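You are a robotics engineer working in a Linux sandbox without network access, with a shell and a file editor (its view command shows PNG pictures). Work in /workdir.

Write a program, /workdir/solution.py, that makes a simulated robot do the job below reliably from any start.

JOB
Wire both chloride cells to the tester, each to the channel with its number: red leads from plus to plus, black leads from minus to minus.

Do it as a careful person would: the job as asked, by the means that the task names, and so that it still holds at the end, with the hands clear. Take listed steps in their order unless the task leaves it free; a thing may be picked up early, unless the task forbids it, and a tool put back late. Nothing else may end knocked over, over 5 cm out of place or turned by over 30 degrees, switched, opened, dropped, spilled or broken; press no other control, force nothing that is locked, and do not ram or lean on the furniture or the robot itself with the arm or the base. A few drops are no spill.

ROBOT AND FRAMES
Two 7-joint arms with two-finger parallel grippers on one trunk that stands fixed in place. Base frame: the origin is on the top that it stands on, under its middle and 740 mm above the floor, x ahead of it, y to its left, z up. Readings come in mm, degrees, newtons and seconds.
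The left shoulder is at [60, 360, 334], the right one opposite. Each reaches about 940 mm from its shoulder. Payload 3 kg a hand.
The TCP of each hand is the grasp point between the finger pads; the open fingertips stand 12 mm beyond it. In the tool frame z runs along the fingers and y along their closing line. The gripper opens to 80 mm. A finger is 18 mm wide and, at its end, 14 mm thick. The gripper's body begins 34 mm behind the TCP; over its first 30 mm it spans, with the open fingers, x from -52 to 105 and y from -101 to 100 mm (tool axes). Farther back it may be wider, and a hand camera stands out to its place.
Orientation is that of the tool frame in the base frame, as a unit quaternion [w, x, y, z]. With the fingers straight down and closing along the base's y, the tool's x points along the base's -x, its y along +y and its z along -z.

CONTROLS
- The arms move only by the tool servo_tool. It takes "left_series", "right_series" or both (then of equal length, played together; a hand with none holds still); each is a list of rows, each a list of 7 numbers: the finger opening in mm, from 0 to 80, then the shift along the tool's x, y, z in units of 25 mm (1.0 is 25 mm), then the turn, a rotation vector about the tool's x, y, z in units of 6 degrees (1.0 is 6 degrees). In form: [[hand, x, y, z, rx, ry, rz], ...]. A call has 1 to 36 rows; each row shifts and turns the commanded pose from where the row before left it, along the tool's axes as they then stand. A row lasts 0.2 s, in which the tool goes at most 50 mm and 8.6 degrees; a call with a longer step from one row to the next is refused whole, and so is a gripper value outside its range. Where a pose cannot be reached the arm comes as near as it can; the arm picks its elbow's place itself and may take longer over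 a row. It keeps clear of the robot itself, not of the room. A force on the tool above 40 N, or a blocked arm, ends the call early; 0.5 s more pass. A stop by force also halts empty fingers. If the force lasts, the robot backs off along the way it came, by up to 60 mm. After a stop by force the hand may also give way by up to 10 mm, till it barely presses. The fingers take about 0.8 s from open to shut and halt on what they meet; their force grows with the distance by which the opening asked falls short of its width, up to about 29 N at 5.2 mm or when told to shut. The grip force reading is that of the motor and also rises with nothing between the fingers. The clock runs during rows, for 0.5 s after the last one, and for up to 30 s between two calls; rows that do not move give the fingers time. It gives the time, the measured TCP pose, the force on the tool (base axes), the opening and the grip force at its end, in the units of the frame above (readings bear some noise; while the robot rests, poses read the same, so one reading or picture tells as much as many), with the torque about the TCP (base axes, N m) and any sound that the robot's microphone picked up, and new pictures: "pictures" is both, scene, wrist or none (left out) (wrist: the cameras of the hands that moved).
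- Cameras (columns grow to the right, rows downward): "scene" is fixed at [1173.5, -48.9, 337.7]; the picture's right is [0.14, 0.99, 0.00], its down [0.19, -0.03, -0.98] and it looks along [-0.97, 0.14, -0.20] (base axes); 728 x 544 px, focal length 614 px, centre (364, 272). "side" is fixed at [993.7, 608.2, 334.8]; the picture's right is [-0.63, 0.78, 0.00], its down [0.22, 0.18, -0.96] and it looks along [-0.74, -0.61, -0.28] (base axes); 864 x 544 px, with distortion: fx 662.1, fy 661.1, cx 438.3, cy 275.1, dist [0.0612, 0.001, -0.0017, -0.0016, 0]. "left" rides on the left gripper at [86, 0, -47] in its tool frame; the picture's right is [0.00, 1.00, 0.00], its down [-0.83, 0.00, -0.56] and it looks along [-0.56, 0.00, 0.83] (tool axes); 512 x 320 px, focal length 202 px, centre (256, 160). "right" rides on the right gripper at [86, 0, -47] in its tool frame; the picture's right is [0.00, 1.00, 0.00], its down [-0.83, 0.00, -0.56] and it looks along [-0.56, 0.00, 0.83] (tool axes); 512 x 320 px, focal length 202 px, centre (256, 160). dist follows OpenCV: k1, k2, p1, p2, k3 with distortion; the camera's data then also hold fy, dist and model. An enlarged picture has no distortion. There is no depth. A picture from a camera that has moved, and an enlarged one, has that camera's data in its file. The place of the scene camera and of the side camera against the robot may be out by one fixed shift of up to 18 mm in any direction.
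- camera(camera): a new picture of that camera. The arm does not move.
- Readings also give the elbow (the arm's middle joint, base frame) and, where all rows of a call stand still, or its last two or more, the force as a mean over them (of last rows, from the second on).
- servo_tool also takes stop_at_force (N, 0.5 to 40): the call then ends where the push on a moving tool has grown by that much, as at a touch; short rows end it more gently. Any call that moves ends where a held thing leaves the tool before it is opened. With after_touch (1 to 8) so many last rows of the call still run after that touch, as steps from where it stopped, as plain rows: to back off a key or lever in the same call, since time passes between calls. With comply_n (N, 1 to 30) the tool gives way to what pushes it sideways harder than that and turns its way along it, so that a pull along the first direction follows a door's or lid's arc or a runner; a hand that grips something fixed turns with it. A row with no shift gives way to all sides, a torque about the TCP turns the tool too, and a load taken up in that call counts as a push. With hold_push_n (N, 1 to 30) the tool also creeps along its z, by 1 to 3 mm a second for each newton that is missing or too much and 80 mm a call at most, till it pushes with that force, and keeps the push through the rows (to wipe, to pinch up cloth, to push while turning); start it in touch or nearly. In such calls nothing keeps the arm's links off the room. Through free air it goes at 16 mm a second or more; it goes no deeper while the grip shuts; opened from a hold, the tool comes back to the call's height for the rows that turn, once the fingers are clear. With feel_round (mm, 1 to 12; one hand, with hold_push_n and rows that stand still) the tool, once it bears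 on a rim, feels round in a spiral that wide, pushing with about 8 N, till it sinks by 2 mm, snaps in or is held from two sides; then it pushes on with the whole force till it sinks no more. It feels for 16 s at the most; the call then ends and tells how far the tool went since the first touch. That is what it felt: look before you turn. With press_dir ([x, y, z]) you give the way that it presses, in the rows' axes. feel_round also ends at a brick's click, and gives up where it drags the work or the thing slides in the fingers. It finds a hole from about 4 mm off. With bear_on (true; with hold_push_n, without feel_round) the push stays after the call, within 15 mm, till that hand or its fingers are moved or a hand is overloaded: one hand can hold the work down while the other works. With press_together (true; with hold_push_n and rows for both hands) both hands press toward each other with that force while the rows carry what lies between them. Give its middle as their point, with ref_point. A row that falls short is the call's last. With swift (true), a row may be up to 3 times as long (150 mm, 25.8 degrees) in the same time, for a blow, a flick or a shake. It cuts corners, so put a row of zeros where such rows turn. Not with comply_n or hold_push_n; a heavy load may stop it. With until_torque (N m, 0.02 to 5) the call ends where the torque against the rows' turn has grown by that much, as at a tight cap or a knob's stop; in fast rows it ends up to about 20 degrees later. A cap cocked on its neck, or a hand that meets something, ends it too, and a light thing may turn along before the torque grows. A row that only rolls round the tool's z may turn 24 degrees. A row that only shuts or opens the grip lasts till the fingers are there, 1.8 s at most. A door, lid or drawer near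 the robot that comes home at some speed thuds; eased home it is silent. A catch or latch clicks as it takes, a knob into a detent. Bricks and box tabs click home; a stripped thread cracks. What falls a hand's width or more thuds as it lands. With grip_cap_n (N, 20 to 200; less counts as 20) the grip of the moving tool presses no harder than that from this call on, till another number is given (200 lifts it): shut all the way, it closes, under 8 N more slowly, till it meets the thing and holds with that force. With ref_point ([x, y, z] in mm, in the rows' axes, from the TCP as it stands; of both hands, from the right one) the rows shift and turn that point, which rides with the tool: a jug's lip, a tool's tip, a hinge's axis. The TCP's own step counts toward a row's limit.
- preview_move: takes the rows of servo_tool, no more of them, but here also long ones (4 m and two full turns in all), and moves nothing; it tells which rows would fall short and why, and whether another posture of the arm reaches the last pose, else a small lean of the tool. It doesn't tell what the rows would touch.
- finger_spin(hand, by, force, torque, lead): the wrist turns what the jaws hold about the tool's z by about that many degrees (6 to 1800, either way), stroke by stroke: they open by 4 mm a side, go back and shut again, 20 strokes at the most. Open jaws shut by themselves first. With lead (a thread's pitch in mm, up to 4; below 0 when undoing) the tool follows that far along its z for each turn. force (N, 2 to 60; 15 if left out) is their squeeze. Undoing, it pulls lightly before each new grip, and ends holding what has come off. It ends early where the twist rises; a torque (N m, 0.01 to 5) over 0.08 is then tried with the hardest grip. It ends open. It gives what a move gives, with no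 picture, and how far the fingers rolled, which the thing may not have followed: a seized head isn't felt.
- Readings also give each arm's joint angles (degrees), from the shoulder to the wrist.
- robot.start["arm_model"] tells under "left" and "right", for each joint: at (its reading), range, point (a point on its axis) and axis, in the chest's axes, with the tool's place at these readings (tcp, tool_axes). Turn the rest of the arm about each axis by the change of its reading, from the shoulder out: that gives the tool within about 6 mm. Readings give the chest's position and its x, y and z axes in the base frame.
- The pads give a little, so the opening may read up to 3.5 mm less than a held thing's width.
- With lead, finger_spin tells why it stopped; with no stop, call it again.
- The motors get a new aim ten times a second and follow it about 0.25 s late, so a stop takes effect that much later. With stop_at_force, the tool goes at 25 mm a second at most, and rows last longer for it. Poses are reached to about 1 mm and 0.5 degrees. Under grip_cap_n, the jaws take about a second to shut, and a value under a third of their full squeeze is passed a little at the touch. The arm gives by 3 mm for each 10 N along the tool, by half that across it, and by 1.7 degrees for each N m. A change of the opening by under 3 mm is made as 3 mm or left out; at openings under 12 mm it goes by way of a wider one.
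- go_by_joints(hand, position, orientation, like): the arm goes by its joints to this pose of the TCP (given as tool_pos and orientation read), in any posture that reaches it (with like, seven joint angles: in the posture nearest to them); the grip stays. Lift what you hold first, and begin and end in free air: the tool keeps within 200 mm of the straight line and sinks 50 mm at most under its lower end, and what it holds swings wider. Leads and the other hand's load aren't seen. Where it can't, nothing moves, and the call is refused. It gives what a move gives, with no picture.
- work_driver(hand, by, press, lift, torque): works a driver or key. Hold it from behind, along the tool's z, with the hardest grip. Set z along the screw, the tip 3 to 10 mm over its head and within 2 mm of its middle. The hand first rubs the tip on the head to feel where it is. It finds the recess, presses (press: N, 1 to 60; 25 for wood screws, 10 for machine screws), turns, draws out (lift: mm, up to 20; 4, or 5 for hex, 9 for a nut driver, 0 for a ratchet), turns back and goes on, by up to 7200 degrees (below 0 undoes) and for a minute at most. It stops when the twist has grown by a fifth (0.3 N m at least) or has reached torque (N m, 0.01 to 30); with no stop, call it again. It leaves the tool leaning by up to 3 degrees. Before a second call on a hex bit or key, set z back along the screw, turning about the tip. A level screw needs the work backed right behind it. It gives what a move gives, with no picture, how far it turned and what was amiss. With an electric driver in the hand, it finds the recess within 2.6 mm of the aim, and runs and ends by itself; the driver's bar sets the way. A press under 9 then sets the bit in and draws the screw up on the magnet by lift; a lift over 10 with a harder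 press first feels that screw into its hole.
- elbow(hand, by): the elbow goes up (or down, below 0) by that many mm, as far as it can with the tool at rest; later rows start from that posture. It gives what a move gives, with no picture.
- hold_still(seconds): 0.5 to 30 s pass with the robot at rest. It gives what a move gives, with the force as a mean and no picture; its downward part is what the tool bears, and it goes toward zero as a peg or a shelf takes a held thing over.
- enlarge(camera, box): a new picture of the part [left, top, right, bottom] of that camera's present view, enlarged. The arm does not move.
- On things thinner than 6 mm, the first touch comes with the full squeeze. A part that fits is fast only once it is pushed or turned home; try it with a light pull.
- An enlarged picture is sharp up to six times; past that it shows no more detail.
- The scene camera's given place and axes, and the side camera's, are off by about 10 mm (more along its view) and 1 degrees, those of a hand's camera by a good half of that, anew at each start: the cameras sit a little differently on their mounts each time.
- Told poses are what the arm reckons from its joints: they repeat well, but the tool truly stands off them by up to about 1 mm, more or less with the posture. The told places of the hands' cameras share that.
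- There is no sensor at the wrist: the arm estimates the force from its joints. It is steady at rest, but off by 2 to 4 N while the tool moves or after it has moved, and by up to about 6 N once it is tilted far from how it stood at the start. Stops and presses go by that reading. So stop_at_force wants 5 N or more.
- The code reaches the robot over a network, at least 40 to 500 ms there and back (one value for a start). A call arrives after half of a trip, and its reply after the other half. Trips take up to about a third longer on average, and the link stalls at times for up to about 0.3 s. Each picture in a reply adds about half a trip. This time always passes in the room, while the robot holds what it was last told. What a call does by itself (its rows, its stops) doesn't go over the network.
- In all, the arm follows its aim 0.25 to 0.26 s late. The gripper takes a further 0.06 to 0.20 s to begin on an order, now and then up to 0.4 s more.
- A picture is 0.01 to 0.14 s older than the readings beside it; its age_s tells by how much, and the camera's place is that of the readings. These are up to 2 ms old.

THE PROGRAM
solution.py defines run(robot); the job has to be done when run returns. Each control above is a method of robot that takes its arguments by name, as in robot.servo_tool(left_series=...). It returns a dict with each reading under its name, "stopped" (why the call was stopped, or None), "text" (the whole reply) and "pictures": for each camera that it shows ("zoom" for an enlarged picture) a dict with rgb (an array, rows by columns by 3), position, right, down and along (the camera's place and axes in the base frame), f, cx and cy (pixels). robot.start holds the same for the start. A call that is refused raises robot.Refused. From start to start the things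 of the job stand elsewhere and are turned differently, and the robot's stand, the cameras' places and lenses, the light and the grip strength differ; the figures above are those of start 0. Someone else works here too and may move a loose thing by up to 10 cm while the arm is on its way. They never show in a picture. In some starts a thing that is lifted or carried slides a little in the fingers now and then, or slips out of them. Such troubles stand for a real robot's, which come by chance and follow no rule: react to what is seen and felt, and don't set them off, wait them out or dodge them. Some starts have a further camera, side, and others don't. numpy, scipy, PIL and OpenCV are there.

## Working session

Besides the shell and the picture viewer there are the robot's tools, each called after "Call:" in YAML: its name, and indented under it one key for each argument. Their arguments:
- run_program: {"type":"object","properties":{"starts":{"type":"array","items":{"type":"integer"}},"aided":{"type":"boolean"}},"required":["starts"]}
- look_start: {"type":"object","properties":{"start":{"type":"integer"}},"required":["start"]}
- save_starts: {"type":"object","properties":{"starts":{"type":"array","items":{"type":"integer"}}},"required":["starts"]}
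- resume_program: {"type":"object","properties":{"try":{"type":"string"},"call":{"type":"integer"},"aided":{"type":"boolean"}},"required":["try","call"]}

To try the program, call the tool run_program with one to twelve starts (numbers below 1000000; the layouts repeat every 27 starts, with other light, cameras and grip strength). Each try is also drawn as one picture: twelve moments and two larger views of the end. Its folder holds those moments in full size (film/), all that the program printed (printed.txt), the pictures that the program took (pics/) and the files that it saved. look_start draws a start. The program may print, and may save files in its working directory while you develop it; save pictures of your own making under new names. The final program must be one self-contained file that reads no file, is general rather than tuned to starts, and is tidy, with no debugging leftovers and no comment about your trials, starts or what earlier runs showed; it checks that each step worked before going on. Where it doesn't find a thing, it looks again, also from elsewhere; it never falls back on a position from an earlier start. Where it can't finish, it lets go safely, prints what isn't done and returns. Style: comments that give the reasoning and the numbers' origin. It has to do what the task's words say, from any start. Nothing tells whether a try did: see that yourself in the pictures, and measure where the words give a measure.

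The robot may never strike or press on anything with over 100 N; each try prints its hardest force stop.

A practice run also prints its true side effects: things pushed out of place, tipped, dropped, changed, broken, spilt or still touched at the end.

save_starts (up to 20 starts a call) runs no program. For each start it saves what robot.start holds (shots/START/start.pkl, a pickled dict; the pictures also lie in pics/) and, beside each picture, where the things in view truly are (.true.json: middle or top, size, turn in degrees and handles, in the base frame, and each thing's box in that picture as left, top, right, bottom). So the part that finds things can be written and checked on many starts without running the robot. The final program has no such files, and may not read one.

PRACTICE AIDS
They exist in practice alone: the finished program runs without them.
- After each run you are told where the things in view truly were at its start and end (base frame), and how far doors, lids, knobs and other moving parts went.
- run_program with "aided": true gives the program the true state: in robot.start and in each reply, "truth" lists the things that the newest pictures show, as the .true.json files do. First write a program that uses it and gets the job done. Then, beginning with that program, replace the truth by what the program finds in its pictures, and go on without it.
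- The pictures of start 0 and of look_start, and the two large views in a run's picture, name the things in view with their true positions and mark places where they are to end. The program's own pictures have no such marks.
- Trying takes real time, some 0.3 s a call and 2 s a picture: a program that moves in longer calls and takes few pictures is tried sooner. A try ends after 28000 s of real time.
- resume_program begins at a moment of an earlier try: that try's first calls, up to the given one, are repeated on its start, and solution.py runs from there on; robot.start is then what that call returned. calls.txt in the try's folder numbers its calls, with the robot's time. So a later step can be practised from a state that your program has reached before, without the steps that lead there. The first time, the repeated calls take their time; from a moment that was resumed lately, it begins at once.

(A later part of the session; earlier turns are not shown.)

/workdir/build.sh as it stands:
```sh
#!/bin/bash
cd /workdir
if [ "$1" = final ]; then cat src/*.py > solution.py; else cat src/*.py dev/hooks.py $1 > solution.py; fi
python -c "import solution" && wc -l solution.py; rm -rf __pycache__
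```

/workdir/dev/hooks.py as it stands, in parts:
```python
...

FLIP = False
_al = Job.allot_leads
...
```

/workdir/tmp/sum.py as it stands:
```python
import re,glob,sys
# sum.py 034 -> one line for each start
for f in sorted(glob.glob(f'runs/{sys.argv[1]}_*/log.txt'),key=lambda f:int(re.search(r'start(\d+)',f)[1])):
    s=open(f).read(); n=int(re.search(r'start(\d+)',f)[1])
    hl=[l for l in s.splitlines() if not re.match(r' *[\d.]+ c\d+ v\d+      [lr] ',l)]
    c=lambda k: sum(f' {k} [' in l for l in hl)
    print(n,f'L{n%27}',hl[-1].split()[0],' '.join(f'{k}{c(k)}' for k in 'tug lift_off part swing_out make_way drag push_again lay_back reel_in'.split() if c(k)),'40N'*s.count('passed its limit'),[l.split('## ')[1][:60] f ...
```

Call:
run_program:
  starts: [23,77,104,131,55,82,58,112,59,110,21,54]
  aided: true

```text
start 23: the program ran to its end; ended at 637 s after 346 calls; force stops 0; side effects: none; picture: runs/034_start23/film.png
truly, at the start (base frame, mm): black lead middle [543.0, -405.0, 3.0]; black plug middle [436.0, -466.0, 7.0], turned 89.0 degrees; black plug middle [439.0, -342.0, 7.0], turned 89.0 degrees; red lead middle [549.0, -182.0, 3.0]; red plug middle [471.0, -281.0, 7.0], turned 113.0 degrees; red plug middle [432.0, -165.0, 7.0], turned 116.0 degrees; black lead middle [515.0, -83.0, 5.0]; black plug middle [397.0, -106.0, 7.0], turned 72.0 degrees; black plug middle [429.0, 2.0, 7.0], turned 74.0 degrees; red lead middle [528.0, 25.0, 3.0]; red plug middle [427.0, -44.0, 7.0], turned 91.0 degrees; red plug middle [418.0, 79.0, 7.0], turned 95.0 degrees; chloride cell middle [250.0, -411.0, 72.0], turned 92.0 degrees
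truly, at the end (base frame, mm): black lead middle [421.0, -351.0, 24.0]; black plug middle [327.0, -456.0, 45.0], turned 92.0 degrees; black plug middle [326.0, -249.0, 45.0], turned 90.0 degrees; red lead middle [424.0, -274.0, 24.0]; red plug middle [324.0, -361.0, 45.0], turned 92.0 degrees; red plug middle [326.0, -187.0, 45.0], turned 90.0 degrees; black lead middle [407.0, -11.0, 26.0]; black plug middle [326.0, -113.0, 45.0], turned 90.0 degrees; black plug middle [296.0, 77.0, 45.0], turned 96.0 degrees; red lead middle [394.0, 67.0, 24.0]; red plug middle [326.0, -51.0, 45.0], turned 90.0 degrees; red plug middle [286.0, 171.0, 45.0], turned 96.0 degrees; chloride cell middle [250.0, -411.0, 72.0], turned 92.0 degrees
Both cells are wired to their channels.

start 77: the program ran to its end; ended at 814 s after 373 calls; force stops 0; side effects: none; picture: runs/034_start77/film.png
truly, at the start (base frame, mm): black lead middle [543.0, -405.0, 3.0]; black plug middle [436.0, -466.0, 7.0], turned 89.0 degrees; black plug middle [439.0, -342.0, 7.0], turned 89.0 degrees; red lead middle [549.0, -182.0, 3.0]; red plug middle [471.0, -281.0, 7.0], turned 113.0 degrees; red plug middle [432.0, -165.0, 7.0], turned 116.0 degrees; black lead middle [515.0, -83.0, 5.0]; black plug middle [397.0, -106.0, 7.0], turned 72.0 degrees; black plug middle [429.0, 2.0, 7.0], turned 74.0 degrees; red lead middle [528.0, 25.0, 3.0]; red plug middle [427.0, -44.0, 7.0], turned 91.0 degrees; red plug middle [418.0, 79.0, 7.0], turned 95.0 degrees; chloride cell middle [250.0, -411.0, 72.0], turned 92.0 degrees
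truly, at the end (base frame, mm): black lead middle [421.0, -350.0, 24.0]; black plug middle [327.0, -456.0, 45.0], turned 92.0 degrees; black plug middle [326.0, -249.0, 45.0], turned 90.0 degrees; red lead middle [424.0, -271.0, 24.0]; red plug middle [324.0, -361.0, 45.0], turned 92.0 degrees; red plug middle [326.0, -187.0, 45.0], turned 90.0 degrees; black lead middle [407.0, -9.0, 25.0]; black plug middle [326.0, -113.0, 45.0], turned 90.0 degrees; black plug middle [296.0, 78.0, 45.0], turned 96.0 degrees; red lead middle [394.0, 68.0, 24.0]; red plug middle [326.0, -51.0, 45.0], turned 90.0 degrees; red plug middle [286.0, 173.0, 45.0], turned 96.0 degrees; chloride cell middle [250.0, -411.0, 72.0], turned 92.0 degrees
connect: the right hand was stopped: stopped in row 3 (right hand): the held thing left the tool; the commanded pose is now the measured one
Both cells are wired to their channels.

start 104: the program ran to its end; ended at 706 s after 361 calls; force stops 0; side effects: none; picture: runs/034_start104/film.png
truly, at the start (base frame, mm): black lead middle [543.0, -406.0, 3.0]; black plug middle [436.0, -466.0, 7.0], turned 89.0 degrees; black plug middle [438.0, -342.0, 7.0], turned 89.0 degrees; red lead middle [549.0, -182.0, 3.0]; red plug middle [471.0, -281.0, 7.0], turned 113.0 degrees; red plug middle [431.0, -165.0, 7.0], turned 116.0 degrees; black lead middle [515.0, -83.0, 5.0]; black plug middle [397.0, -106.0, 7.0], turned 72.0 degrees; black plug middle [429.0, 2.0, 7.0], turned 74.0 degrees; red lead middle [528.0, 25.0, 3.0]; red plug middle [427.0, -45.0, 7.0], turned 91.0 degrees; red plug middle [418.0, 79.0, 7.0], turned 94.0 degrees; chloride cell middle [250.0, -411.0, 72.0], turned 92.0 degrees
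truly, at the end (base frame, mm): black lead middle [421.0, -351.0, 25.0]; black plug middle [327.0, -456.0, 45.0], turned 92.0 degrees; black plug middle [326.0, -249.0, 45.0], turned 90.0 degrees; red lead middle [423.0, -272.0, 23.0]; red plug middle [324.0, -362.0, 45.0], turned 92.0 degrees; red plug middle [326.0, -187.0, 45.0], turned 90.0 degrees; black lead middle [407.0, -11.0, 26.0]; black plug middle [326.0, -113.0, 45.0], turned 90.0 degrees; black plug middle [295.0, 76.0, 45.0], turned 96.0 degrees; red lead middle [394.0, 66.0, 24.0]; red plug middle [326.0, -51.0, 45.0], turned 90.0 degrees; red plug middle [286.0, 171.0, 45.0], turned 96.0 degrees; chloride cell middle [250.0, -411.0, 72.0], turned 92.0 degrees
Both cells are wired to their channels.

start 131: the program ran to its end; ended at 619 s after 342 calls; force stops 1, the hardest at 40 N; side effects: none; picture: runs/034_start131/film.png
truly, at the start (base frame, mm): black lead middle [543.0, -405.0, 3.0]; black plug middle [436.0, -466.0, 7.0], turned 89.0 degrees; black plug middle [439.0, -342.0, 7.0], turned 89.0 degrees; red lead middle [549.0, -182.0, 3.0]; red plug middle [471.0, -281.0, 7.0], turned 113.0 degrees; red plug middle [432.0, -165.0, 7.0], turned 116.0 degrees; black lead middle [515.0, -83.0, 5.0]; black plug middle [397.0, -106.0, 7.0], turned 72.0 degrees; black plug middle [429.0, 2.0, 7.0], turned 74.0 degrees; red lead middle [528.0, 25.0, 3.0]; red plug middle [427.0, -44.0, 7.0], turned 91.0 degrees; red plug middle [418.0, 79.0, 7.0], turned 95.0 degrees; chloride cell middle [250.0, -411.0, 72.0], turned 92.0 degrees; chloride cell middle [213.0, 117.0, 72.0], turned 94.0 degrees
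truly, at the end (base frame, mm): black lead middle [421.0, -350.0, 24.0]; black plug middle [327.0, -456.0, 45.0], turned 92.0 degrees; black plug middle [326.0, -249.0, 45.0], turned 90.0 degrees; red lead middle [424.0, -274.0, 24.0]; red plug middle [324.0, -361.0, 45.0], turned 92.0 degrees; red plug middle [326.0, -187.0, 45.0], turned 90.0 degrees; black lead middle [408.0, -11.0, 25.0]; black plug middle [326.0, -113.0, 45.0], turned 90.0 degrees; black plug middle [298.0, 76.0, 45.0], turned 96.0 degrees; red lead middle [395.0, 67.0, 24.0]; red plug middle [326.0, -51.0, 45.0], turned 90.0 degrees; red plug middle [287.0, 170.0, 45.0], turned 96.0 degrees; chloride cell middle [250.0, -411.0, 72.0], turned 92.0 degrees
Both cells are wired to their channels.

start 55: the program ran to its end; ended at 645 s after 349 calls; force stops 0; side effects: none; picture: runs/034_start55/film.png
truly, at the start (base frame, mm): black lead middle [470.0, -68.0, 3.0]; black plug middle [349.0, -80.0, 7.0], turned 66.0 degrees; black plug middle [402.0, 39.0, 7.0], turned 60.0 degrees; red lead middle [492.0, 72.0, 4.0]; red plug middle [414.0, -27.0, 7.0], turned 114.0 degrees; red plug middle [370.0, 105.0, 7.0], turned 104.0 degrees; black lead middle [493.0, 255.0, 3.0]; black plug middle [377.0, 215.0, 7.0], turned 78.0 degrees; black plug middle [401.0, 337.0, 7.0], turned 79.0 degrees; red lead middle [607.0, 287.0, -1.0]; red plug middle [494.0, 238.0, 7.0], turned 84.0 degrees; red plug middle [509.0, 359.0, 6.0], turned 84.0 degrees; chloride cell middle [255.0, 415.0, 72.0], turned 80.0 degrees
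truly, at the end (base frame, mm): black lead middle [370.0, -81.0, 24.0]; black plug middle [251.0, -190.0, 45.0], turned 90.0 degrees; black plug middle [326.0, 51.0, 45.0], turned 90.0 degrees; red lead middle [378.0, -7.0, 27.0]; red plug middle [251.0, -95.0, 45.0], turned 90.0 degrees; red plug middle [326.0, 113.0, 45.0], turned 90.0 degrees; black lead middle [424.0, 269.0, 22.0]; black plug middle [326.0, 187.0, 45.0], turned 90.0 degrees; black plug middle [324.0, 358.0, 45.0], turned 82.0 degrees; red lead middle [428.0, 346.0, 26.0]; red plug middle [326.0, 249.0, 45.0], turned 90.0 degrees; red plug middle [338.0, 452.0, 45.0], turned 82.0 degrees; chloride cell middle [256.0, 416.0, 72.0], turned 82.0 degrees
Both cells are wired to their channels.

start 82: the program ran to its end; ended at 661 s after 360 calls; force stops 0; side effects: none; picture: runs/034_start82/film.png
truly, at the start (base frame, mm): black lead middle [470.0, -68.0, 3.0]; black plug middle [349.0, -80.0, 7.0], turned 66.0 degrees; black plug middle [402.0, 39.0, 7.0], turned 60.0 degrees; red lead middle [492.0, 72.0, 4.0]; red plug middle [414.0, -27.0, 7.0], turned 113.0 degrees; red plug middle [370.0, 105.0, 7.0], turned 104.0 degrees; black lead middle [493.0, 255.0, 3.0]; black plug middle [377.0, 215.0, 7.0], turned 78.0 degrees; black plug middle [401.0, 336.0, 7.0], turned 78.0 degrees; red lead middle [607.0, 287.0, -1.0]; red plug middle [494.0, 237.0, 7.0], turned 84.0 degrees; red plug middle [510.0, 359.0, 6.0], turned 84.0 degrees; chloride cell middle [255.0, 415.0, 72.0], turned 80.0 degrees
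truly, at the end (base frame, mm): black lead middle [367.0, -81.0, 23.0]; black plug middle [248.0, -191.0, 45.0], turned 91.0 degrees; black plug middle [326.0, 51.0, 45.0], turned 90.0 degrees; red lead middle [375.0, -7.0, 26.0]; red plug middle [246.0, -96.0, 45.0], turned 91.0 degrees; red plug middle [326.0, 113.0, 45.0], turned 90.0 degrees; black lead middle [425.0, 271.0, 22.0]; black plug middle [326.0, 187.0, 45.0], turned 90.0 degrees; black plug middle [325.0, 357.0, 45.0], turned 82.0 degrees; red lead middle [428.0, 345.0, 25.0]; red plug middle [326.0, 249.0, 45.0], turned 90.0 degrees; red plug middle [338.0, 451.0, 45.0], turned 82.0 degrees; chloride cell middle [256.0, 415.0, 72.0], turned 82.0 degrees
connect: the fingers did not get hold of the lead
Both cells are wired to their channels.

start 58: the program ran to its end; ended at 645 s after 361 calls; force stops 0; side effects: none; picture: runs/034_start58/film.png
truly, at the start (base frame, mm): black lead middle [568.0, -349.0, 2.0]; black plug middle [451.0, -387.0, 7.0], turned 77.0 degrees; black plug middle [478.0, -266.0, 7.0], turned 77.0 degrees; red lead middle [526.0, -106.0, 3.0]; red plug middle [466.0, -198.0, 7.0], turned 109.0 degrees; red plug middle [394.0, -101.0, 7.0], turned 113.0 degrees; black lead middle [543.0, -116.0, 4.0]; black plug middle [406.0, -133.0, 7.0], turned 72.0 degrees; black plug middle [493.0, -5.0, 7.0], turned 60.0 degrees; red lead middle [515.0, 124.0, 3.0]; red plug middle [397.0, 91.0, 7.0], turned 75.0 degrees; red plug middle [428.0, 211.0, 7.0], turned 75.0 degrees; chloride cell middle [258.0, -397.0, 72.0], turned 105.0 degrees; chloride cell middle [207.0, 120.0, 72.0], turned 84.0 degrees
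truly, at the end (base frame, mm): black lead middle [434.0, -329.0, 22.0]; black plug middle [347.0, -432.0, 45.0], turned 101.0 degrees; black plug middle [326.0, -249.0, 45.0], turned 90.0 degrees; red lead middle [429.0, -257.0, 23.0]; red plug middle [329.0, -338.0, 45.0], turned 101.0 degrees; red plug middle [326.0, -187.0, 45.0], turned 91.0 degrees; black lead middle [408.0, -10.0, 26.0]; black plug middle [326.0, -113.0, 45.0], turned 90.0 degrees; black plug middle [300.0, 82.0, 45.0], turned 96.0 degrees; red lead middle [396.0, 69.0, 25.0]; red plug middle [326.0, -51.0, 45.0], turned 90.0 degrees; red plug middle [290.0, 176.0, 45.0], turned 95.0 degrees; chloride cell middle [263.0, -399.0, 72.0], turned 101.0 degrees
Both cells are wired to their channels.

start 112: the program ran to its end; ended at 637 s after 363 calls; force stops 1, the hardest at 40 N; side effects: none; picture: runs/034_start112/film.png
truly, at the start (base frame, mm): black lead middle [568.0, -349.0, 2.0]; black plug middle [451.0, -387.0, 7.0], turned 77.0 degrees; black plug middle [478.0, -266.0, 7.0], turned 77.0 degrees; red lead middle [526.0, -106.0, 3.0]; red plug middle [466.0, -198.0, 7.0], turned 109.0 degrees; red plug middle [394.0, -101.0, 7.0], turned 113.0 degrees; black lead middle [543.0, -116.0, 4.0]; black plug middle [406.0, -133.0, 7.0], turned 72.0 degrees; black plug middle [493.0, -5.0, 7.0], turned 60.0 degrees; red lead middle [515.0, 124.0, 3.0]; red plug middle [397.0, 91.0, 7.0], turned 75.0 degrees; red plug middle [428.0, 211.0, 7.0], turned 75.0 degrees; chloride cell middle [258.0, -397.0, 72.0], turned 105.0 degrees
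truly, at the end (base frame, mm): black lead middle [433.0, -328.0, 22.0]; black plug middle [346.0, -430.0, 45.0], turned 102.0 degrees; black plug middle [326.0, -249.0, 45.0], turned 90.0 degrees; red lead middle [428.0, -256.0, 23.0]; red plug middle [327.0, -337.0, 45.0], turned 101.0 degrees; red plug middle [326.0, -187.0, 45.0], turned 90.0 degrees; black lead middle [409.0, -11.0, 26.0]; black plug middle [326.0, -113.0, 45.0], turned 90.0 degrees; black plug middle [300.0, 78.0, 45.0], turned 96.0 degrees; red lead middle [396.0, 68.0, 24.0]; red plug middle [326.0, -51.0, 45.0], turned 90.0 degrees; red plug middle [290.0, 172.0, 45.0], turned 96.0 degrees; chloride cell middle [262.0, -399.0, 72.0], turned 102.0 degrees
Both cells are wired to their channels.

start 59: the program ran to its end; ended at 650 s after 300 calls; force stops 0; side effects: none; picture: runs/034_start59/film.png
truly, at the start (base frame, mm): black lead middle [562.0, -106.0, 4.0]; black plug middle [472.0, -186.0, 7.0], turned 104.0 degrees; black plug middle [444.0, -69.0, 6.0], turned 97.0 degrees; red lead middle [491.0, -86.0, 3.0]; red plug middle [367.0, -88.0, 7.0], turned 60.0 degrees; red plug middle [431.0, 18.0, 7.0], turned 63.0 degrees; black lead middle [506.0, 97.0, 3.0]; black plug middle [383.0, 93.0, 7.0], turned 61.0 degrees; black plug middle [443.0, 202.0, 7.0], turned 61.0 degrees; red lead middle [559.0, 342.0, 3.0]; red plug middle [460.0, 270.0, 7.0], turned 96.0 degrees; red plug middle [448.0, 394.0, 7.0], turned 96.0 degrees; chloride cell middle [263.0, 320.0, 72.0], turned 94.0 degrees; chloride cell middle [228.0, -248.0, 72.0], turned 120.0 degrees
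truly, at the end (base frame, mm): black lead middle [414.0, -163.0, 26.0]; black plug middle [326.0, -292.0, 45.0], turned 105.0 degrees; black plug middle [326.0, -49.0, 45.0], turned 90.0 degrees; red lead middle [407.0, -89.0, 24.0]; red plug middle [302.0, -201.0, 45.0], turned 105.0 degrees; red plug middle [326.0, 13.0, 45.0], turned 90.0 degrees; black lead middle [429.0, 179.0, 23.0]; black plug middle [326.0, 87.0, 45.0], turned 90.0 degrees; black plug middle [342.0, 278.0, 45.0], turned 94.0 degrees; red lead middle [422.0, 260.0, 28.0]; red plug middle [326.0, 149.0, 45.0], turned 90.0 degrees; red plug middle [336.0, 372.0, 45.0], turned 93.0 degrees; chloride cell middle [263.0, 320.0, 72.0], turned 94.0 degrees; chloride cell middle [240.0, -266.0, 72.0], turned 105.0 degrees
Both cells are wired to their channels.

start 110: the program ran to its end; ended at 568 s after 323 calls; force stops 0; side effects: none; picture: runs/034_start110/film.png
truly, at the start (base frame, mm): black lead middle [514.0, -317.0, 3.0]; black plug middle [457.0, -426.0, 7.0], turned 122.0 degrees; black plug middle [391.0, -321.0, 7.0], turned 122.0 degrees; red lead middle [538.0, -86.0, 4.0]; red plug middle [468.0, -188.0, 7.0], turned 118.0 degrees; red plug middle [421.0, -83.0, 7.0], turned 121.0 degrees; black lead middle [525.0, 26.0, 3.0]; black plug middle [421.0, -25.0, 7.0], turned 82.0 degrees; black plug middle [419.0, 96.0, 7.0], turned 84.0 degrees; red lead middle [518.0, 262.0, 3.0]; red plug middle [410.0, 205.0, 7.0], turned 88.0 degrees; red plug middle [415.0, 328.0, 7.0], turned 88.0 degrees; chloride cell middle [257.0, 220.0, 72.0], turned 71.0 degrees; chloride cell middle [241.0, -321.0, 72.0], turned 91.0 degrees
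truly, at the end (base frame, mm): black lead middle [416.0, -260.0, 29.0]; black plug middle [318.0, -366.0, 45.0], turned 91.0 degrees; black plug middle [326.0, -149.0, 45.0], turned 90.0 degrees; red lead middle [418.0, -187.0, 23.0]; red plug middle [316.0, -272.0, 45.0], turned 91.0 degrees; red plug middle [326.0, -87.0, 45.0], turned 90.0 degrees; black lead middle [427.0, 66.0, 22.0]; black plug middle [326.0, -13.0, 45.0], turned 90.0 degrees; black plug middle [329.0, 157.0, 45.0], turned 78.0 degrees; red lead middle [433.0, 140.0, 26.0]; red plug middle [326.0, 49.0, 45.0], turned 90.0 degrees; red plug middle [348.0, 250.0, 45.0], turned 78.0 degrees; chloride cell middle [241.0, -321.0, 72.0], turned 91.0 degrees; chloride cell middle [264.0, 219.0, 72.0], turned 78.0 degrees
Both cells are wired to their channels.

start 21: the program ran to its end; ended at 667 s after 354 calls; force stops 0; side effects: none; picture: runs/034_start21/film.png
truly, at the start (base frame, mm): black lead middle [489.0, -287.0, 3.0]; black plug middle [407.0, -379.0, 7.0], turned 108.0 degrees; black plug middle [370.0, -261.0, 7.0], turned 108.0 degrees; red lead middle [532.0, -75.0, 4.0]; red plug middle [495.0, -182.0, 7.0], turned 129.0 degrees; red plug middle [413.0, -113.0, 7.0], turned 128.0 degrees; black lead middle [518.0, -79.0, 3.0]; black plug middle [404.0, -141.0, 7.0], turned 92.0 degrees; black plug middle [422.0, -8.0, 7.0], turned 85.0 degrees; red lead middle [497.0, 87.0, 3.0]; red plug middle [376.0, 72.0, 7.0], turned 67.0 degrees; red plug middle [424.0, 186.0, 7.0], turned 67.0 degrees; chloride cell middle [260.0, -423.0, 72.0], turned 106.0 degrees
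truly, at the end (base frame, mm): black lead middle [431.0, -344.0, 24.0]; black plug middle [348.0, -456.0, 45.0], turned 101.0 degrees; black plug middle [326.0, -249.0, 45.0], turned 90.0 degrees; red lead middle [427.0, -268.0, 23.0]; red plug middle [329.0, -363.0, 45.0], turned 101.0 degrees; red plug middle [326.0, -187.0, 45.0], turned 90.0 degrees; black lead middle [399.0, -6.0, 24.0]; black plug middle [326.0, -113.0, 45.0], turned 90.0 degrees; black plug middle [287.0, 101.0, 45.0], turned 81.0 degrees; red lead middle [401.0, 70.0, 27.0]; red plug middle [326.0, -51.0, 45.0], turned 90.0 degrees; red plug middle [302.0, 195.0, 45.0], turned 81.0 degrees; chloride cell middle [264.0, -424.0, 72.0], turned 101.0 degrees
connect: the pin jams in the socket's mouth
Both cells are wired to their channels.

start 54: the program ran to its end; ended at 656 s after 316 calls; force stops 0; side effects: none; picture: runs/034_start54/film.png
truly, at the start (base frame, mm): black lead middle [509.0, -234.0, 3.0]; black plug middle [408.0, -304.0, 7.0], turned 94.0 degrees; black plug middle [399.0, -181.0, 7.0], turned 94.0 degrees; red lead middle [492.0, 121.0, 4.0]; red plug middle [425.0, 19.0, 7.0], turned 116.0 degrees; red plug middle [369.0, 129.0, 7.0], turned 117.0 degrees; black lead middle [551.0, 26.0, 3.0]; black plug middle [447.0, -40.0, 7.0], turned 92.0 degrees; black plug middle [443.0, 84.0, 7.0], turned 92.0 degrees; red lead middle [534.0, 419.0, 3.0]; red plug middle [477.0, 310.0, 7.0], turned 122.0 degrees; red plug middle [411.0, 415.0, 7.0], turned 122.0 degrees; chloride cell middle [235.0, -205.0, 72.0], turned 92.0 degrees; chloride cell middle [242.0, 318.0, 72.0], turned 88.0 degrees
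truly, at the end (base frame, mm): black lead middle [413.0, -153.0, 22.0]; black plug middle [313.0, -252.0, 45.0], turned 91.0 degrees; black plug middle [326.0, -49.0, 45.0], turned 90.0 degrees; red lead middle [417.0, -65.0, 23.0]; red plug middle [311.0, -157.0, 45.0], turned 91.0 degrees; red plug middle [326.0, 13.0, 45.0], turned 90.0 degrees; black lead middle [418.0, 185.0, 21.0]; black plug middle [326.0, 87.0, 45.0], turned 90.0 degrees; black plug middle [316.0, 268.0, 45.0], turned 88.0 degrees; red lead middle [416.0, 255.0, 26.0]; red plug middle [326.0, 149.0, 45.0], turned 90.0 degrees; red plug middle [319.0, 363.0, 45.0], turned 88.0 degrees; chloride cell middle [242.0, 318.0, 72.0], turned 88.0 degrees
Both cells are wired to their channels.
```

```bash
cd /workdir && python tmp/sum.py 034 && python tmp/trap.py 034
```

```text
21 L21 666.6 drag2 lay_back1  ["connect: the pin jams in the socket's mouth"]
23 L23 636.7 tug2 lift_off2 make_way1 drag1  []
54 L0 656.2 tug2 drag1  []
55 L1 644.7 tug2 lift_off1 drag2  []
58 L4 644.7 tug1 lift_off2 part1 drag4  []
59 L5 650.1 drag1  []
77 L23 814.1 tug3 lift_off2 make_way1 drag1  ['connect: the right hand was stopped: stopped in row 3 (right']
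82 L1 661.3 tug2 lift_off1 make_way1 drag2  ['connect: the fingers did not get hold of the lead']
104 L23 705.8 tug3 lift_off2 make_way1 drag1  []
110 L2 567.8 lift_off2 drag1  []
112 L4 637.1 tug1 lift_off2 part1 drag4 40N []
131 L23 618.6 tug2 lift_off2 make_way1 drag1 40N []
```

```bash
cd /workdir && cp -r src tmp/src_v10 && sed -i 's/^FLIP = False/FLIP = True/' dev/hooks.py && ./build.sh
```

```text
1954 solution.py
```

Call:
run_program:
  starts: [135,136,137,138,139,140,141,142,143,156,158,159]
  aided: true

```text
start 135: the program ran to its end; ended at 112 s after 76 calls; force stops 0; side effects: none; picture: runs/035_start135/film.png
truly, at the start (base frame, mm): black lead middle [509.0, -234.0, 3.0]; black plug middle [408.0, -304.0, 7.0], turned 94.0 degrees; black plug middle [399.0, -181.0, 7.0], turned 94.0 degrees; red lead middle [492.0, 121.0, 4.0]; red plug middle [425.0, 19.0, 7.0], turned 116.0 degrees; red plug middle [369.0, 129.0, 7.0], turned 117.0 degrees; black lead middle [551.0, 26.0, 3.0]; black plug middle [447.0, -40.0, 7.0], turned 92.0 degrees; black plug middle [443.0, 84.0, 7.0], turned 92.0 degrees; red lead middle [534.0, 419.0, 3.0]; red plug middle [477.0, 310.0, 7.0], turned 122.0 degrees; red plug middle [411.0, 415.0, 7.0], turned 122.0 degrees; chloride cell middle [242.0, 318.0, 72.0], turned 88.0 degrees; chloride cell middle [235.0, -205.0, 72.0], turned 92.0 degrees
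truly, at the end (base frame, mm): black lead middle [509.0, -234.0, 3.0]; black plug middle [408.0, -304.0, 7.0], turned 94.0 degrees; black plug middle [399.0, -181.0, 7.0], turned 94.0 degrees; red lead middle [492.0, 121.0, 4.0]; red plug middle [425.0, 19.0, 7.0], turned 116.0 degrees; red plug middle [369.0, 129.0, 7.0], turned 117.0 degrees; black lead middle [551.0, 26.0, 3.0]; black plug middle [447.0, -40.0, 7.0], turned 92.0 degrees; black plug middle [443.0, 84.0, 7.0], turned 92.0 degrees; red lead middle [534.0, 419.0, 3.0]; red plug middle [477.0, 310.0, 7.0], turned 122.0 degrees; red plug middle [411.0, 415.0, 7.0], turned 122.0 degrees; chloride cell middle [242.0, 318.0, 72.0], turned 88.0 degrees
survey: the tester's face does not fit the calibration pictures
survey: the tester's face does not fit the calibration pictures
survey: the tester's face does not fit the calibration pictures
Not done: all four leads

start 136: the program ran to its end; ended at 615 s after 329 calls; force stops 0; side effects: none; picture: runs/035_start136/film.png
truly, at the start (base frame, mm): black lead middle [470.0, -68.0, 3.0]; black plug middle [349.0, -80.0, 7.0], turned 66.0 degrees; black plug middle [402.0, 39.0, 7.0], turned 60.0 degrees; red lead middle [492.0, 72.0, 4.0]; red plug middle [414.0, -27.0, 7.0], turned 113.0 degrees; red plug middle [370.0, 105.0, 7.0], turned 104.0 degrees; black lead middle [493.0, 255.0, 3.0]; black plug middle [377.0, 215.0, 7.0], turned 78.0 degrees; black plug middle [401.0, 336.0, 7.0], turned 78.0 degrees; red lead middle [607.0, 287.0, -1.0]; red plug middle [494.0, 237.0, 7.0], turned 84.0 degrees; red plug middle [510.0, 359.0, 6.0], turned 84.0 degrees; chloride cell middle [255.0, 415.0, 72.0], turned 80.0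 degrees
truly, at the end (base frame, mm): black lead middle [370.0, -78.0, 24.0]; black plug middle [251.0, -191.0, 45.0], turned 91.0 degrees; black plug middle [326.0, 51.0, 45.0], turned 90.0 degrees; red lead middle [378.0, -3.0, 29.0]; red plug middle [249.0, -96.0, 45.0], turned 91.0 degrees; red plug middle [326.0, 113.0, 45.0], turned 90.0 degrees; black lead middle [424.0, 269.0, 22.0]; black plug middle [326.0, 187.0, 45.0], turned 90.0 degrees; black plug middle [324.0, 358.0, 45.0], turned 81.0 degrees; red lead middle [428.0, 342.0, 25.0]; red plug middle [326.0, 249.0, 45.0], turned 90.0 degrees; red plug middle [339.0, 452.0, 45.0], turned 81.0 degrees; chloride cell middle [256.0, 416.0, 72.0], turned 81.0 degrees
Both cells are wired to their channels.

start 137: the program ran to its end; ended at 614 s after 331 calls; force stops 0; side effects: none; picture: runs/035_start137/film.png
truly, at the start (base frame, mm): black lead middle [514.0, -317.0, 3.0]; black plug middle [457.0, -426.0, 7.0], turned 122.0 degrees; black plug middle [392.0, -321.0, 7.0], turned 122.0 degrees; red lead middle [538.0, -86.0, 4.0]; red plug middle [468.0, -188.0, 7.0], turned 118.0 degrees; red plug middle [421.0, -83.0, 7.0], turned 121.0 degrees; black lead middle [525.0, 26.0, 3.0]; black plug middle [421.0, -25.0, 7.0], turned 82.0 degrees; black plug middle [419.0, 97.0, 7.0], turned 84.0 degrees; red lead middle [518.0, 262.0, 3.0]; red plug middle [410.0, 205.0, 7.0], turned 88.0 degrees; red plug middle [415.0, 329.0, 7.0], turned 88.0 degrees; chloride cell middle [242.0, -320.0, 72.0], turned 91.0 degrees; chloride cell middle [257.0, 220.0, 72.0], turned 72.0 degrees
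truly, at the end (base frame, mm): black lead middle [415.0, -259.0, 26.0]; black plug middle [319.0, -366.0, 45.0], turned 91.0 degrees; black plug middle [326.0, -149.0, 45.0], turned 90.0 degrees; red lead middle [418.0, -179.0, 23.0]; red plug middle [316.0, -271.0, 45.0], turned 91.0 degrees; red plug middle [326.0, -87.0, 45.0], turned 90.0 degrees; black lead middle [426.0, 66.0, 22.0]; black plug middle [326.0, -13.0, 45.0], turned 90.0 degrees; black plug middle [328.0, 157.0, 45.0], turned 78.0 degrees; red lead middle [433.0, 140.0, 26.0]; red plug middle [326.0, 49.0, 45.0], turned 90.0 degrees; red plug middle [348.0, 250.0, 45.0], turned 78.0 degrees; chloride cell middle [241.0, -320.0, 72.0], turned 91.0 degrees; chloride cell middle [264.0, 219.0, 72.0], turned 78.0 degrees
Both cells are wired to their channels.

start 138: the program ran to its end; ended at 729 s after 384 calls; force stops 0; side effects: none; picture: runs/035_start138/film.png
truly, at the start (base frame, mm): black lead middle [551.0, -101.0, 3.0]; black plug middle [451.0, -172.0, 7.0], turned 95.0 degrees; black plug middle [441.0, -48.0, 7.0], turned 95.0 degrees; red lead middle [547.0, 108.0, 4.0]; red plug middle [425.0, 94.0, 7.0], turned 66.0 degrees; red plug middle [475.0, 207.0, 6.0], turned 67.0 degrees; black lead middle [527.0, 219.0, 3.0]; black plug middle [422.0, 155.0, 7.0], turned 90.0 degrees; black plug middle [419.0, 279.0, 7.0], turned 91.0 degrees; red lead middle [563.0, 489.0, 3.0]; red plug middle [502.0, 383.0, 7.0], turned 120.0 degrees; red plug middle [440.0, 490.0, 7.0], turned 120.0 degrees; chloride cell middle [253.0, 407.0, 72.0], turned 106.0 degrees
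truly, at the end (base frame, mm): black lead middle [383.0, -81.0, 27.0]; black plug middle [273.0, -197.0, 45.0], turned 92.0 degrees; black plug middle [326.0, 51.0, 45.0], turned 90.0 degrees; red lead middle [382.0, 12.0, 24.0]; red plug middle [271.0, -102.0, 45.0], turned 92.0 degrees; red plug middle [326.0, 113.0, 45.0], turned 90.0 degrees; black lead middle [424.0, 292.0, 21.0]; black plug middle [326.0, 187.0, 45.0], turned 90.0 degrees; black plug middle [339.0, 382.0, 45.0], turned 106.0 degrees; red lead middle [408.0, 373.0, 30.0]; red plug middle [326.0, 249.0, 45.0], turned 90.0 degrees; red plug middle [313.0, 473.0, 45.0], turned 105.0 degrees; chloride cell middle [253.0, 407.0, 72.0], turned 106.0 degrees
connect: the left hand was stopped: stopped in row 16 (left hand): the force on the tool changed by as much as was asked; the commanded pose now lies on the row's line, as far along as the tool got
Both cells are wired to their channels.

start 139: the program ran to its end; ended at 650 s after 366 calls; force stops 0; side effects: none; picture: runs/035_start139/film.png
truly, at the start (base frame, mm): black lead middle [568.0, -349.0, 2.0]; black plug middle [451.0, -387.0, 7.0], turned 77.0 degrees; black plug middle [478.0, -266.0, 7.0], turned 77.0 degrees; red lead middle [526.0, -106.0, 3.0]; red plug middle [466.0, -198.0, 7.0], turned 109.0 degrees; red plug middle [394.0, -101.0, 7.0], turned 113.0 degrees; black lead middle [543.0, -116.0, 4.0]; black plug middle [406.0, -133.0, 7.0], turned 72.0 degrees; black plug middle [493.0, -5.0, 7.0], turned 60.0 degrees; red lead middle [515.0, 124.0, 3.0]; red plug middle [397.0, 91.0, 7.0], turned 75.0 degrees; red plug middle [428.0, 211.0, 7.0], turned 75.0 degrees; chloride cell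 middle [258.0, -397.0, 72.0], turned 105.0 degrees
truly, at the end (base frame, mm): black lead middle [435.0, -328.0, 25.0]; black plug middle [346.0, -430.0, 45.0], turned 102.0 degrees; black plug middle [326.0, -249.0, 45.0], turned 90.0 degrees; red lead middle [428.0, -255.0, 23.0]; red plug middle [327.0, -337.0, 45.0], turned 102.0 degrees; red plug middle [326.0, -187.0, 45.0], turned 90.0 degrees; black lead middle [405.0, 0.0, 23.0]; black plug middle [326.0, -113.0, 45.0], turned 90.0 degrees; black plug middle [299.0, 85.0, 45.0], turned 96.0 degrees; red lead middle [394.0, 71.0, 25.0]; red plug middle [326.0, -51.0, 45.0], turned 90.0 degrees; red plug middle [288.0, 179.0, 45.0], turned 96.0 degrees; chloride cell middle [262.0, -399.0, 72.0], turned 102.0 degrees
Both cells are wired to their channels.

start 140: the program ran to its end; ended at 551 s after 309 calls; force stops 0; side effects: none; picture: runs/035_start140/film.png
truly, at the start (base frame, mm): black lead middle [562.0, -106.0, 4.0]; black plug middle [472.0, -186.0, 7.0], turned 104.0 degrees; black plug middle [444.0, -69.0, 6.0], turned 97.0 degrees; red lead middle [491.0, -86.0, 3.0]; red plug middle [367.0, -88.0, 7.0], turned 60.0 degrees; red plug middle [431.0, 18.0, 7.0], turned 63.0 degrees; black lead middle [506.0, 97.0, 3.0]; black plug middle [383.0, 93.0, 7.0], turned 61.0 degrees; black plug middle [443.0, 202.0, 7.0], turned 61.0 degrees; red lead middle [559.0, 342.0, 3.0]; red plug middle [460.0, 270.0, 7.0], turned 96.0 degrees; red plug middle [448.0, 394.0, 7.0], turned 96.0 degrees; chloride cell middle [263.0, 320.0, 72.0], turned 94.0 degrees
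truly, at the end (base frame, mm): black lead middle [417.0, -162.0, 26.0]; black plug middle [329.0, -291.0, 45.0], turned 105.0 degrees; black plug middle [326.0, -49.0, 45.0], turned 90.0 degrees; red lead middle [410.0, -88.0, 24.0]; red plug middle [306.0, -199.0, 45.0], turned 104.0 degrees; red plug middle [326.0, 13.0, 45.0], turned 90.0 degrees; black lead middle [429.0, 182.0, 22.0]; black plug middle [326.0, 87.0, 45.0], turned 90.0 degrees; black plug middle [342.0, 278.0, 45.0], turned 94.0 degrees; red lead middle [422.0, 260.0, 29.0]; red plug middle [326.0, 149.0, 45.0], turned 90.0 degrees; red plug middle [336.0, 373.0, 45.0], turned 94.0 degrees; chloride cell middle [263.0, 320.0, 72.0], turned 94.0 degrees; chloride cell middle [244.0, -263.0, 72.0], turned 104.0 degrees
Both cells are wired to their channels.

start 141: the program ran to its end; ended at 613 s after 344 calls; force stops 0; side effects: none; picture: runs/035_start141/film.png
truly, at the start (base frame, mm): black lead middle [492.0, -128.0, 3.0]; black plug middle [377.0, -171.0, 7.0], turned 80.0 degrees; black plug middle [398.0, -49.0, 7.0], turned 80.0 degrees; red lead middle [524.0, -35.0, 4.0]; red plug middle [438.0, -122.0, 6.0], turned 106.0 degrees; red plug middle [405.0, -3.0, 7.0], turned 105.0 degrees; black lead middle [498.0, 189.0, 3.0]; black plug middle [403.0, 110.0, 7.0], turned 99.0 degrees; black plug middle [383.0, 232.0, 7.0], turned 99.0 degrees; red lead middle [461.0, 393.0, 3.0]; red plug middle [367.0, 316.0, 7.0], turned 99.0 degrees; red plug middle [347.0, 438.0, 7.0], turned 99.0 degrees; chloride cell middle [236.0, 314.0, 72.0], turned 78.0 degrees
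truly, at the end (base frame, mm): black lead middle [413.0, -158.0, 23.0]; black plug middle [318.0, -270.0, 45.0], turned 93.0 degrees; black plug middle [326.0, -49.0, 45.0], turned 90.0 degrees; red lead middle [417.0, -82.0, 25.0]; red plug middle [313.0, -175.0, 45.0], turned 93.0 degrees; red plug middle [326.0, 13.0, 45.0], turned 90.0 degrees; black lead middle [420.0, 177.0, 22.0]; black plug middle [326.0, 87.0, 45.0], turned 90.0 degrees; black plug middle [317.0, 265.0, 45.0], turned 86.0 degrees; red lead middle [420.0, 254.0, 29.0]; red plug middle [326.0, 149.0, 45.0], turned 90.0 degrees; red plug middle [323.0, 360.0, 45.0], turned 86.0 degrees; chloride cell middle [244.0, 318.0, 72.0], turned 86.0 degrees; chloride cell middle [239.0, -226.0, 72.0], turned 93.0 degrees
Both cells are wired to their channels.

start 142: the program ran to its end; ended at 615 s after 348 calls; force stops 0; side effects: none; picture: runs/035_start142/film.png
truly, at the start (base frame, mm): black lead middle [540.0, -200.0, 4.0]; black plug middle [418.0, -213.0, 7.0], turned 65.0 degrees; black plug middle [469.0, -98.0, 7.0], turned 64.0 degrees; red lead middle [504.0, -98.0, 3.0]; red plug middle [393.0, -150.0, 7.0], turned 85.0 degrees; red plug middle [403.0, -26.0, 7.0], turned 82.0 degrees; black lead middle [487.0, 29.0, 3.0]; black plug middle [364.0, 38.0, 7.0], turned 55.0 degrees; black plug middle [435.0, 140.0, 7.0], turned 55.0 degrees; red lead middle [506.0, 292.0, 3.0]; red plug middle [385.0, 272.0, 7.0], turned 69.0 degrees; red plug middle [430.0, 388.0, 7.0], turned 69.0 degrees; chloride cell middle [256.0, 264.0, 72.0], turned 78.0 degrees
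truly, at the end (base frame, mm): black lead middle [423.0, -198.0, 24.0]; black plug middle [333.0, -312.0, 45.0], turned 97.0 degrees; black plug middle [326.0, -99.0, 45.0], turned 90.0 degrees; red lead middle [421.0, -125.0, 23.0]; red plug middle [320.0, -218.0, 45.0], turned 98.0 degrees; red plug middle [326.0, -37.0, 45.0], turned 90.0 degrees; black lead middle [425.0, 116.0, 22.0]; black plug middle [326.0, 37.0, 45.0], turned 90.0 degrees; black plug middle [325.0, 204.0, 45.0], turned 80.0 degrees; red lead middle [430.0, 191.0, 26.0]; red plug middle [326.0, 99.0, 45.0], turned 90.0 degrees; red plug middle [342.0, 297.0, 45.0], turned 80.0 degrees; chloride cell middle [251.0, -275.0, 72.0], turned 98.0 degrees; chloride cell middle [259.0, 264.0, 72.0], turned 80.0 degrees
Both cells are wired to their channels.

start 143: the program ran to its end; ended at 678 s after 319 calls; force stops 0; side effects: none; picture: runs/035_start143/film.png
truly, at the start (base frame, mm): black lead middle [508.0, -204.0, 3.0]; black plug middle [389.0, -234.0, 7.0], turned 74.0 degrees; black plug middle [423.0, -116.0, 7.0], turned 74.0 degrees; red lead middle [508.0, 105.0, 3.0]; red plug middle [414.0, 34.0, 7.0], turned 97.0 degrees; red plug middle [391.0, 152.0, 7.0], turned 93.0 degrees; black lead middle [537.0, 124.0, 4.0]; black plug middle [421.0, 81.0, 7.0], turned 83.0 degrees; black plug middle [442.0, 199.0, 7.0], turned 80.0 degrees; red lead middle [479.0, 506.0, 3.0]; red plug middle [397.0, 415.0, 7.0], turned 108.0 degrees; red plug middle [359.0, 534.0, 7.0], turned 108.0 degrees; chloride cell middle [270.0, 406.0, 72.0], turned 89.0 degrees
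truly, at the end (base frame, mm): black lead middle [361.0, -84.0, 28.0]; black plug middle [238.0, -177.0, 45.0], turned 74.0 degrees; black plug middle [326.0, 51.0, 45.0], turned 90.0 degrees; red lead middle [384.0, -6.0, 23.0]; red plug middle [265.0, -86.0, 45.0], turned 74.0 degrees; red plug middle [326.0, 113.0, 45.0], turned 90.0 degrees; black lead middle [434.0, 261.0, 22.0]; black plug middle [326.0, 187.0, 45.0], turned 90.0 degrees; black plug middle [345.0, 356.0, 45.0], turned 89.0 degrees; red lead middle [431.0, 347.0, 23.0]; red plug middle [326.0, 249.0, 45.0], turned 90.0 degrees; red plug middle [347.0, 451.0, 45.0], turned 88.0 degrees; chloride cell middle [270.0, 406.0, 72.0], turned 89.0 degrees
Both cells are wired to their channels.

start 156: the program ran to its end; ended at 570 s after 341 calls; force stops 0; side effects: none; picture: runs/035_start156/film.png
truly, at the start (base frame, mm): black lead middle [489.0, -287.0, 3.0]; black plug middle [407.0, -379.0, 7.0], turned 108.0 degrees; black plug middle [370.0, -261.0, 7.0], turned 108.0 degrees; red lead middle [532.0, -75.0, 4.0]; red plug middle [495.0, -182.0, 7.0], turned 129.0 degrees; red plug middle [413.0, -113.0, 7.0], turned 128.0 degrees; black lead middle [518.0, -79.0, 3.0]; black plug middle [404.0, -141.0, 7.0], turned 92.0 degrees; black plug middle [422.0, -8.0, 7.0], turned 85.0 degrees; red lead middle [497.0, 87.0, 3.0]; red plug middle [376.0, 72.0, 7.0], turned 67.0 degrees; red plug middle [424.0, 186.0, 7.0], turned 67.0 degrees; chloride cell middle [260.0, -423.0, 72.0], turned 106.0 degrees
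truly, at the end (base frame, mm): black lead middle [432.0, -341.0, 24.0]; black plug middle [348.0, -455.0, 45.0], turned 102.0 degrees; black plug middle [326.0, -249.0, 45.0], turned 90.0 degrees; red lead middle [427.0, -268.0, 24.0]; red plug middle [329.0, -362.0, 45.0], turned 102.0 degrees; red plug middle [326.0, -187.0, 45.0], turned 90.0 degrees; black lead middle [397.0, -2.0, 25.0]; black plug middle [326.0, -113.0, 45.0], turned 90.0 degrees; black plug middle [282.0, 102.0, 45.0], turned 80.0 degrees; red lead middle [398.0, 71.0, 27.0]; red plug middle [326.0, -51.0, 45.0], turned 90.0 degrees; red plug middle [298.0, 195.0, 45.0], turned 80.0 degrees; chloride cell middle [264.0, -425.0, 72.0], turned 102.0 degrees
connect: the fingers did not get hold of the lead
Both cells are wired to their channels.

start 158: the program ran to its end; ended at 749 s after 420 calls; force stops 0; side effects: none; picture: runs/035_start158/film.png
truly, at the start (base frame, mm): black lead middle [543.0, -405.0, 3.0]; black plug middle [436.0, -466.0, 7.0], turned 89.0 degrees; black plug middle [439.0, -342.0, 7.0], turned 89.0 degrees; red lead middle [549.0, -182.0, 3.0]; red plug middle [471.0, -281.0, 7.0], turned 113.0 degrees; red plug middle [432.0, -165.0, 7.0], turned 116.0 degrees; black lead middle [515.0, -83.0, 5.0]; black plug middle [397.0, -106.0, 7.0], turned 72.0 degrees; black plug middle [429.0, 2.0, 7.0], turned 74.0 degrees; red lead middle [528.0, 25.0, 3.0]; red plug middle [427.0, -44.0, 7.0], turned 91.0 degrees; red plug middle [418.0, 79.0, 7.0], turned 95.0 degrees; chloride cell middle [213.0, 117.0, 72.0], turned 94.0 degrees; chloride cell middle [250.0, -411.0, 72.0], turned 92.0 degrees
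truly, at the end (base frame, mm): black lead middle [421.0, -356.0, 25.0]; black plug middle [327.0, -456.0, 45.0], turned 92.0 degrees; black plug middle [326.0, -249.0, 45.0], turned 90.0 degrees; red lead middle [423.0, -272.0, 22.0]; red plug middle [324.0, -361.0, 45.0], turned 92.0 degrees; red plug middle [326.0, -187.0, 45.0], turned 90.0 degrees; black lead middle [406.0, -14.0, 23.0]; black plug middle [326.0, -113.0, 45.0], turned 90.0 degrees; black plug middle [296.0, 78.0, 45.0], turned 96.0 degrees; red lead middle [392.0, 71.0, 22.0]; red plug middle [326.0, -51.0, 45.0], turned 90.0 degrees; red plug middle [286.0, 173.0, 45.0], turned 96.0 degrees; chloride cell middle [249.0, -411.0, 72.0], turned 92.0 degrees
connect: the pin does not find the hole
Both cells are wired to their channels.

start 159: the program ran to its end; ended at 546 s after 315 calls; force stops 0; side effects: none; picture: runs/035_start159/film.png
truly, at the start (base frame, mm): black lead middle [496.0, -146.0, 3.0]; black plug middle [446.0, -261.0, 7.0], turned 127.0 degrees; black plug middle [376.0, -159.0, 7.0], turned 127.0 degrees; red lead middle [491.0, -94.0, 4.0]; red plug middle [370.0, -83.0, 7.0], turned 54.0 degrees; red plug middle [440.0, 19.0, 7.0], turned 54.0 degrees; black lead middle [511.0, 94.0, 3.0]; black plug middle [389.0, 93.0, 7.0], turned 60.0 degrees; black plug middle [451.0, 201.0, 7.0], turned 60.0 degrees; red lead middle [571.0, 335.0, 2.0]; red plug middle [473.0, 262.0, 7.0], turned 96.0 degrees; red plug middle [459.0, 385.0, 7.0], turned 96.0 degrees; chloride cell middle [270.0, 304.0, 72.0], turned 83.0 degrees
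truly, at the end (base frame, mm): black lead middle [402.0, -165.0, 23.0]; black plug middle [296.0, -259.0, 45.0], turned 84.0 degrees; black plug middle [326.0, -49.0, 45.0], turned 90.0 degrees; red lead middle [413.0, -84.0, 23.0]; red plug middle [306.0, -165.0, 45.0], turned 84.0 degrees; red plug middle [326.0, 13.0, 45.0], turned 90.0 degrees; black lead middle [433.0, 161.0, 23.0]; black plug middle [326.0, 87.0, 45.0], turned 90.0 degrees; black plug middle [340.0, 248.0, 45.0], turned 83.0 degrees; red lead middle [435.0, 238.0, 24.0]; red plug middle [326.0, 149.0, 45.0], turned 90.0 degrees; red plug middle [352.0, 342.0, 45.0], turned 83.0 degrees; chloride cell middle [270.0, 304.0, 72.0], turned 83.0 degrees
Both cells are wired to their channels.
```

```bash
cd /workdir && python tmp/sum.py 035 && python tmp/trap.py 035
```

```text
135 L0 112.0   ["survey: the tester's face does not fit the calibration pictu", "survey: the tester's face does not fit the calibration pictu", "survey: the tester's face does not fit the calibration pictu", 'Not done: all four leads']
136 L1 615.2 tug1 make_way1 drag2  []
137 L2 613.4 lift_off2 drag2  []
138 L3 729.3 tug3 make_way1 drag2 push_again1  ['connect: the left hand was stopped: stopped in row 16 (left ']
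139 L4 650.3 tug3 make_way2 drag3  []
140 L5 550.9 drag1  []
141 L6 613.0 tug1 make_way1 drag4  []
142 L7 614.5 tug2 make_way1 drag3  []
143 L8 678.2 tug1 drag1  []
156 L21 570.3 tug1 make_way1 drag3  ['connect: the fingers did not get hold of the lead']
158 L23 749.0 tug2 lift_off2 drag2 lay_back1  ['connect: the pin does not find the hole']
159 L24 545.8 tug1 lift_off1 make_way1  []
035_start158 T749 tr1 348s:lat-21,x476 . .
```

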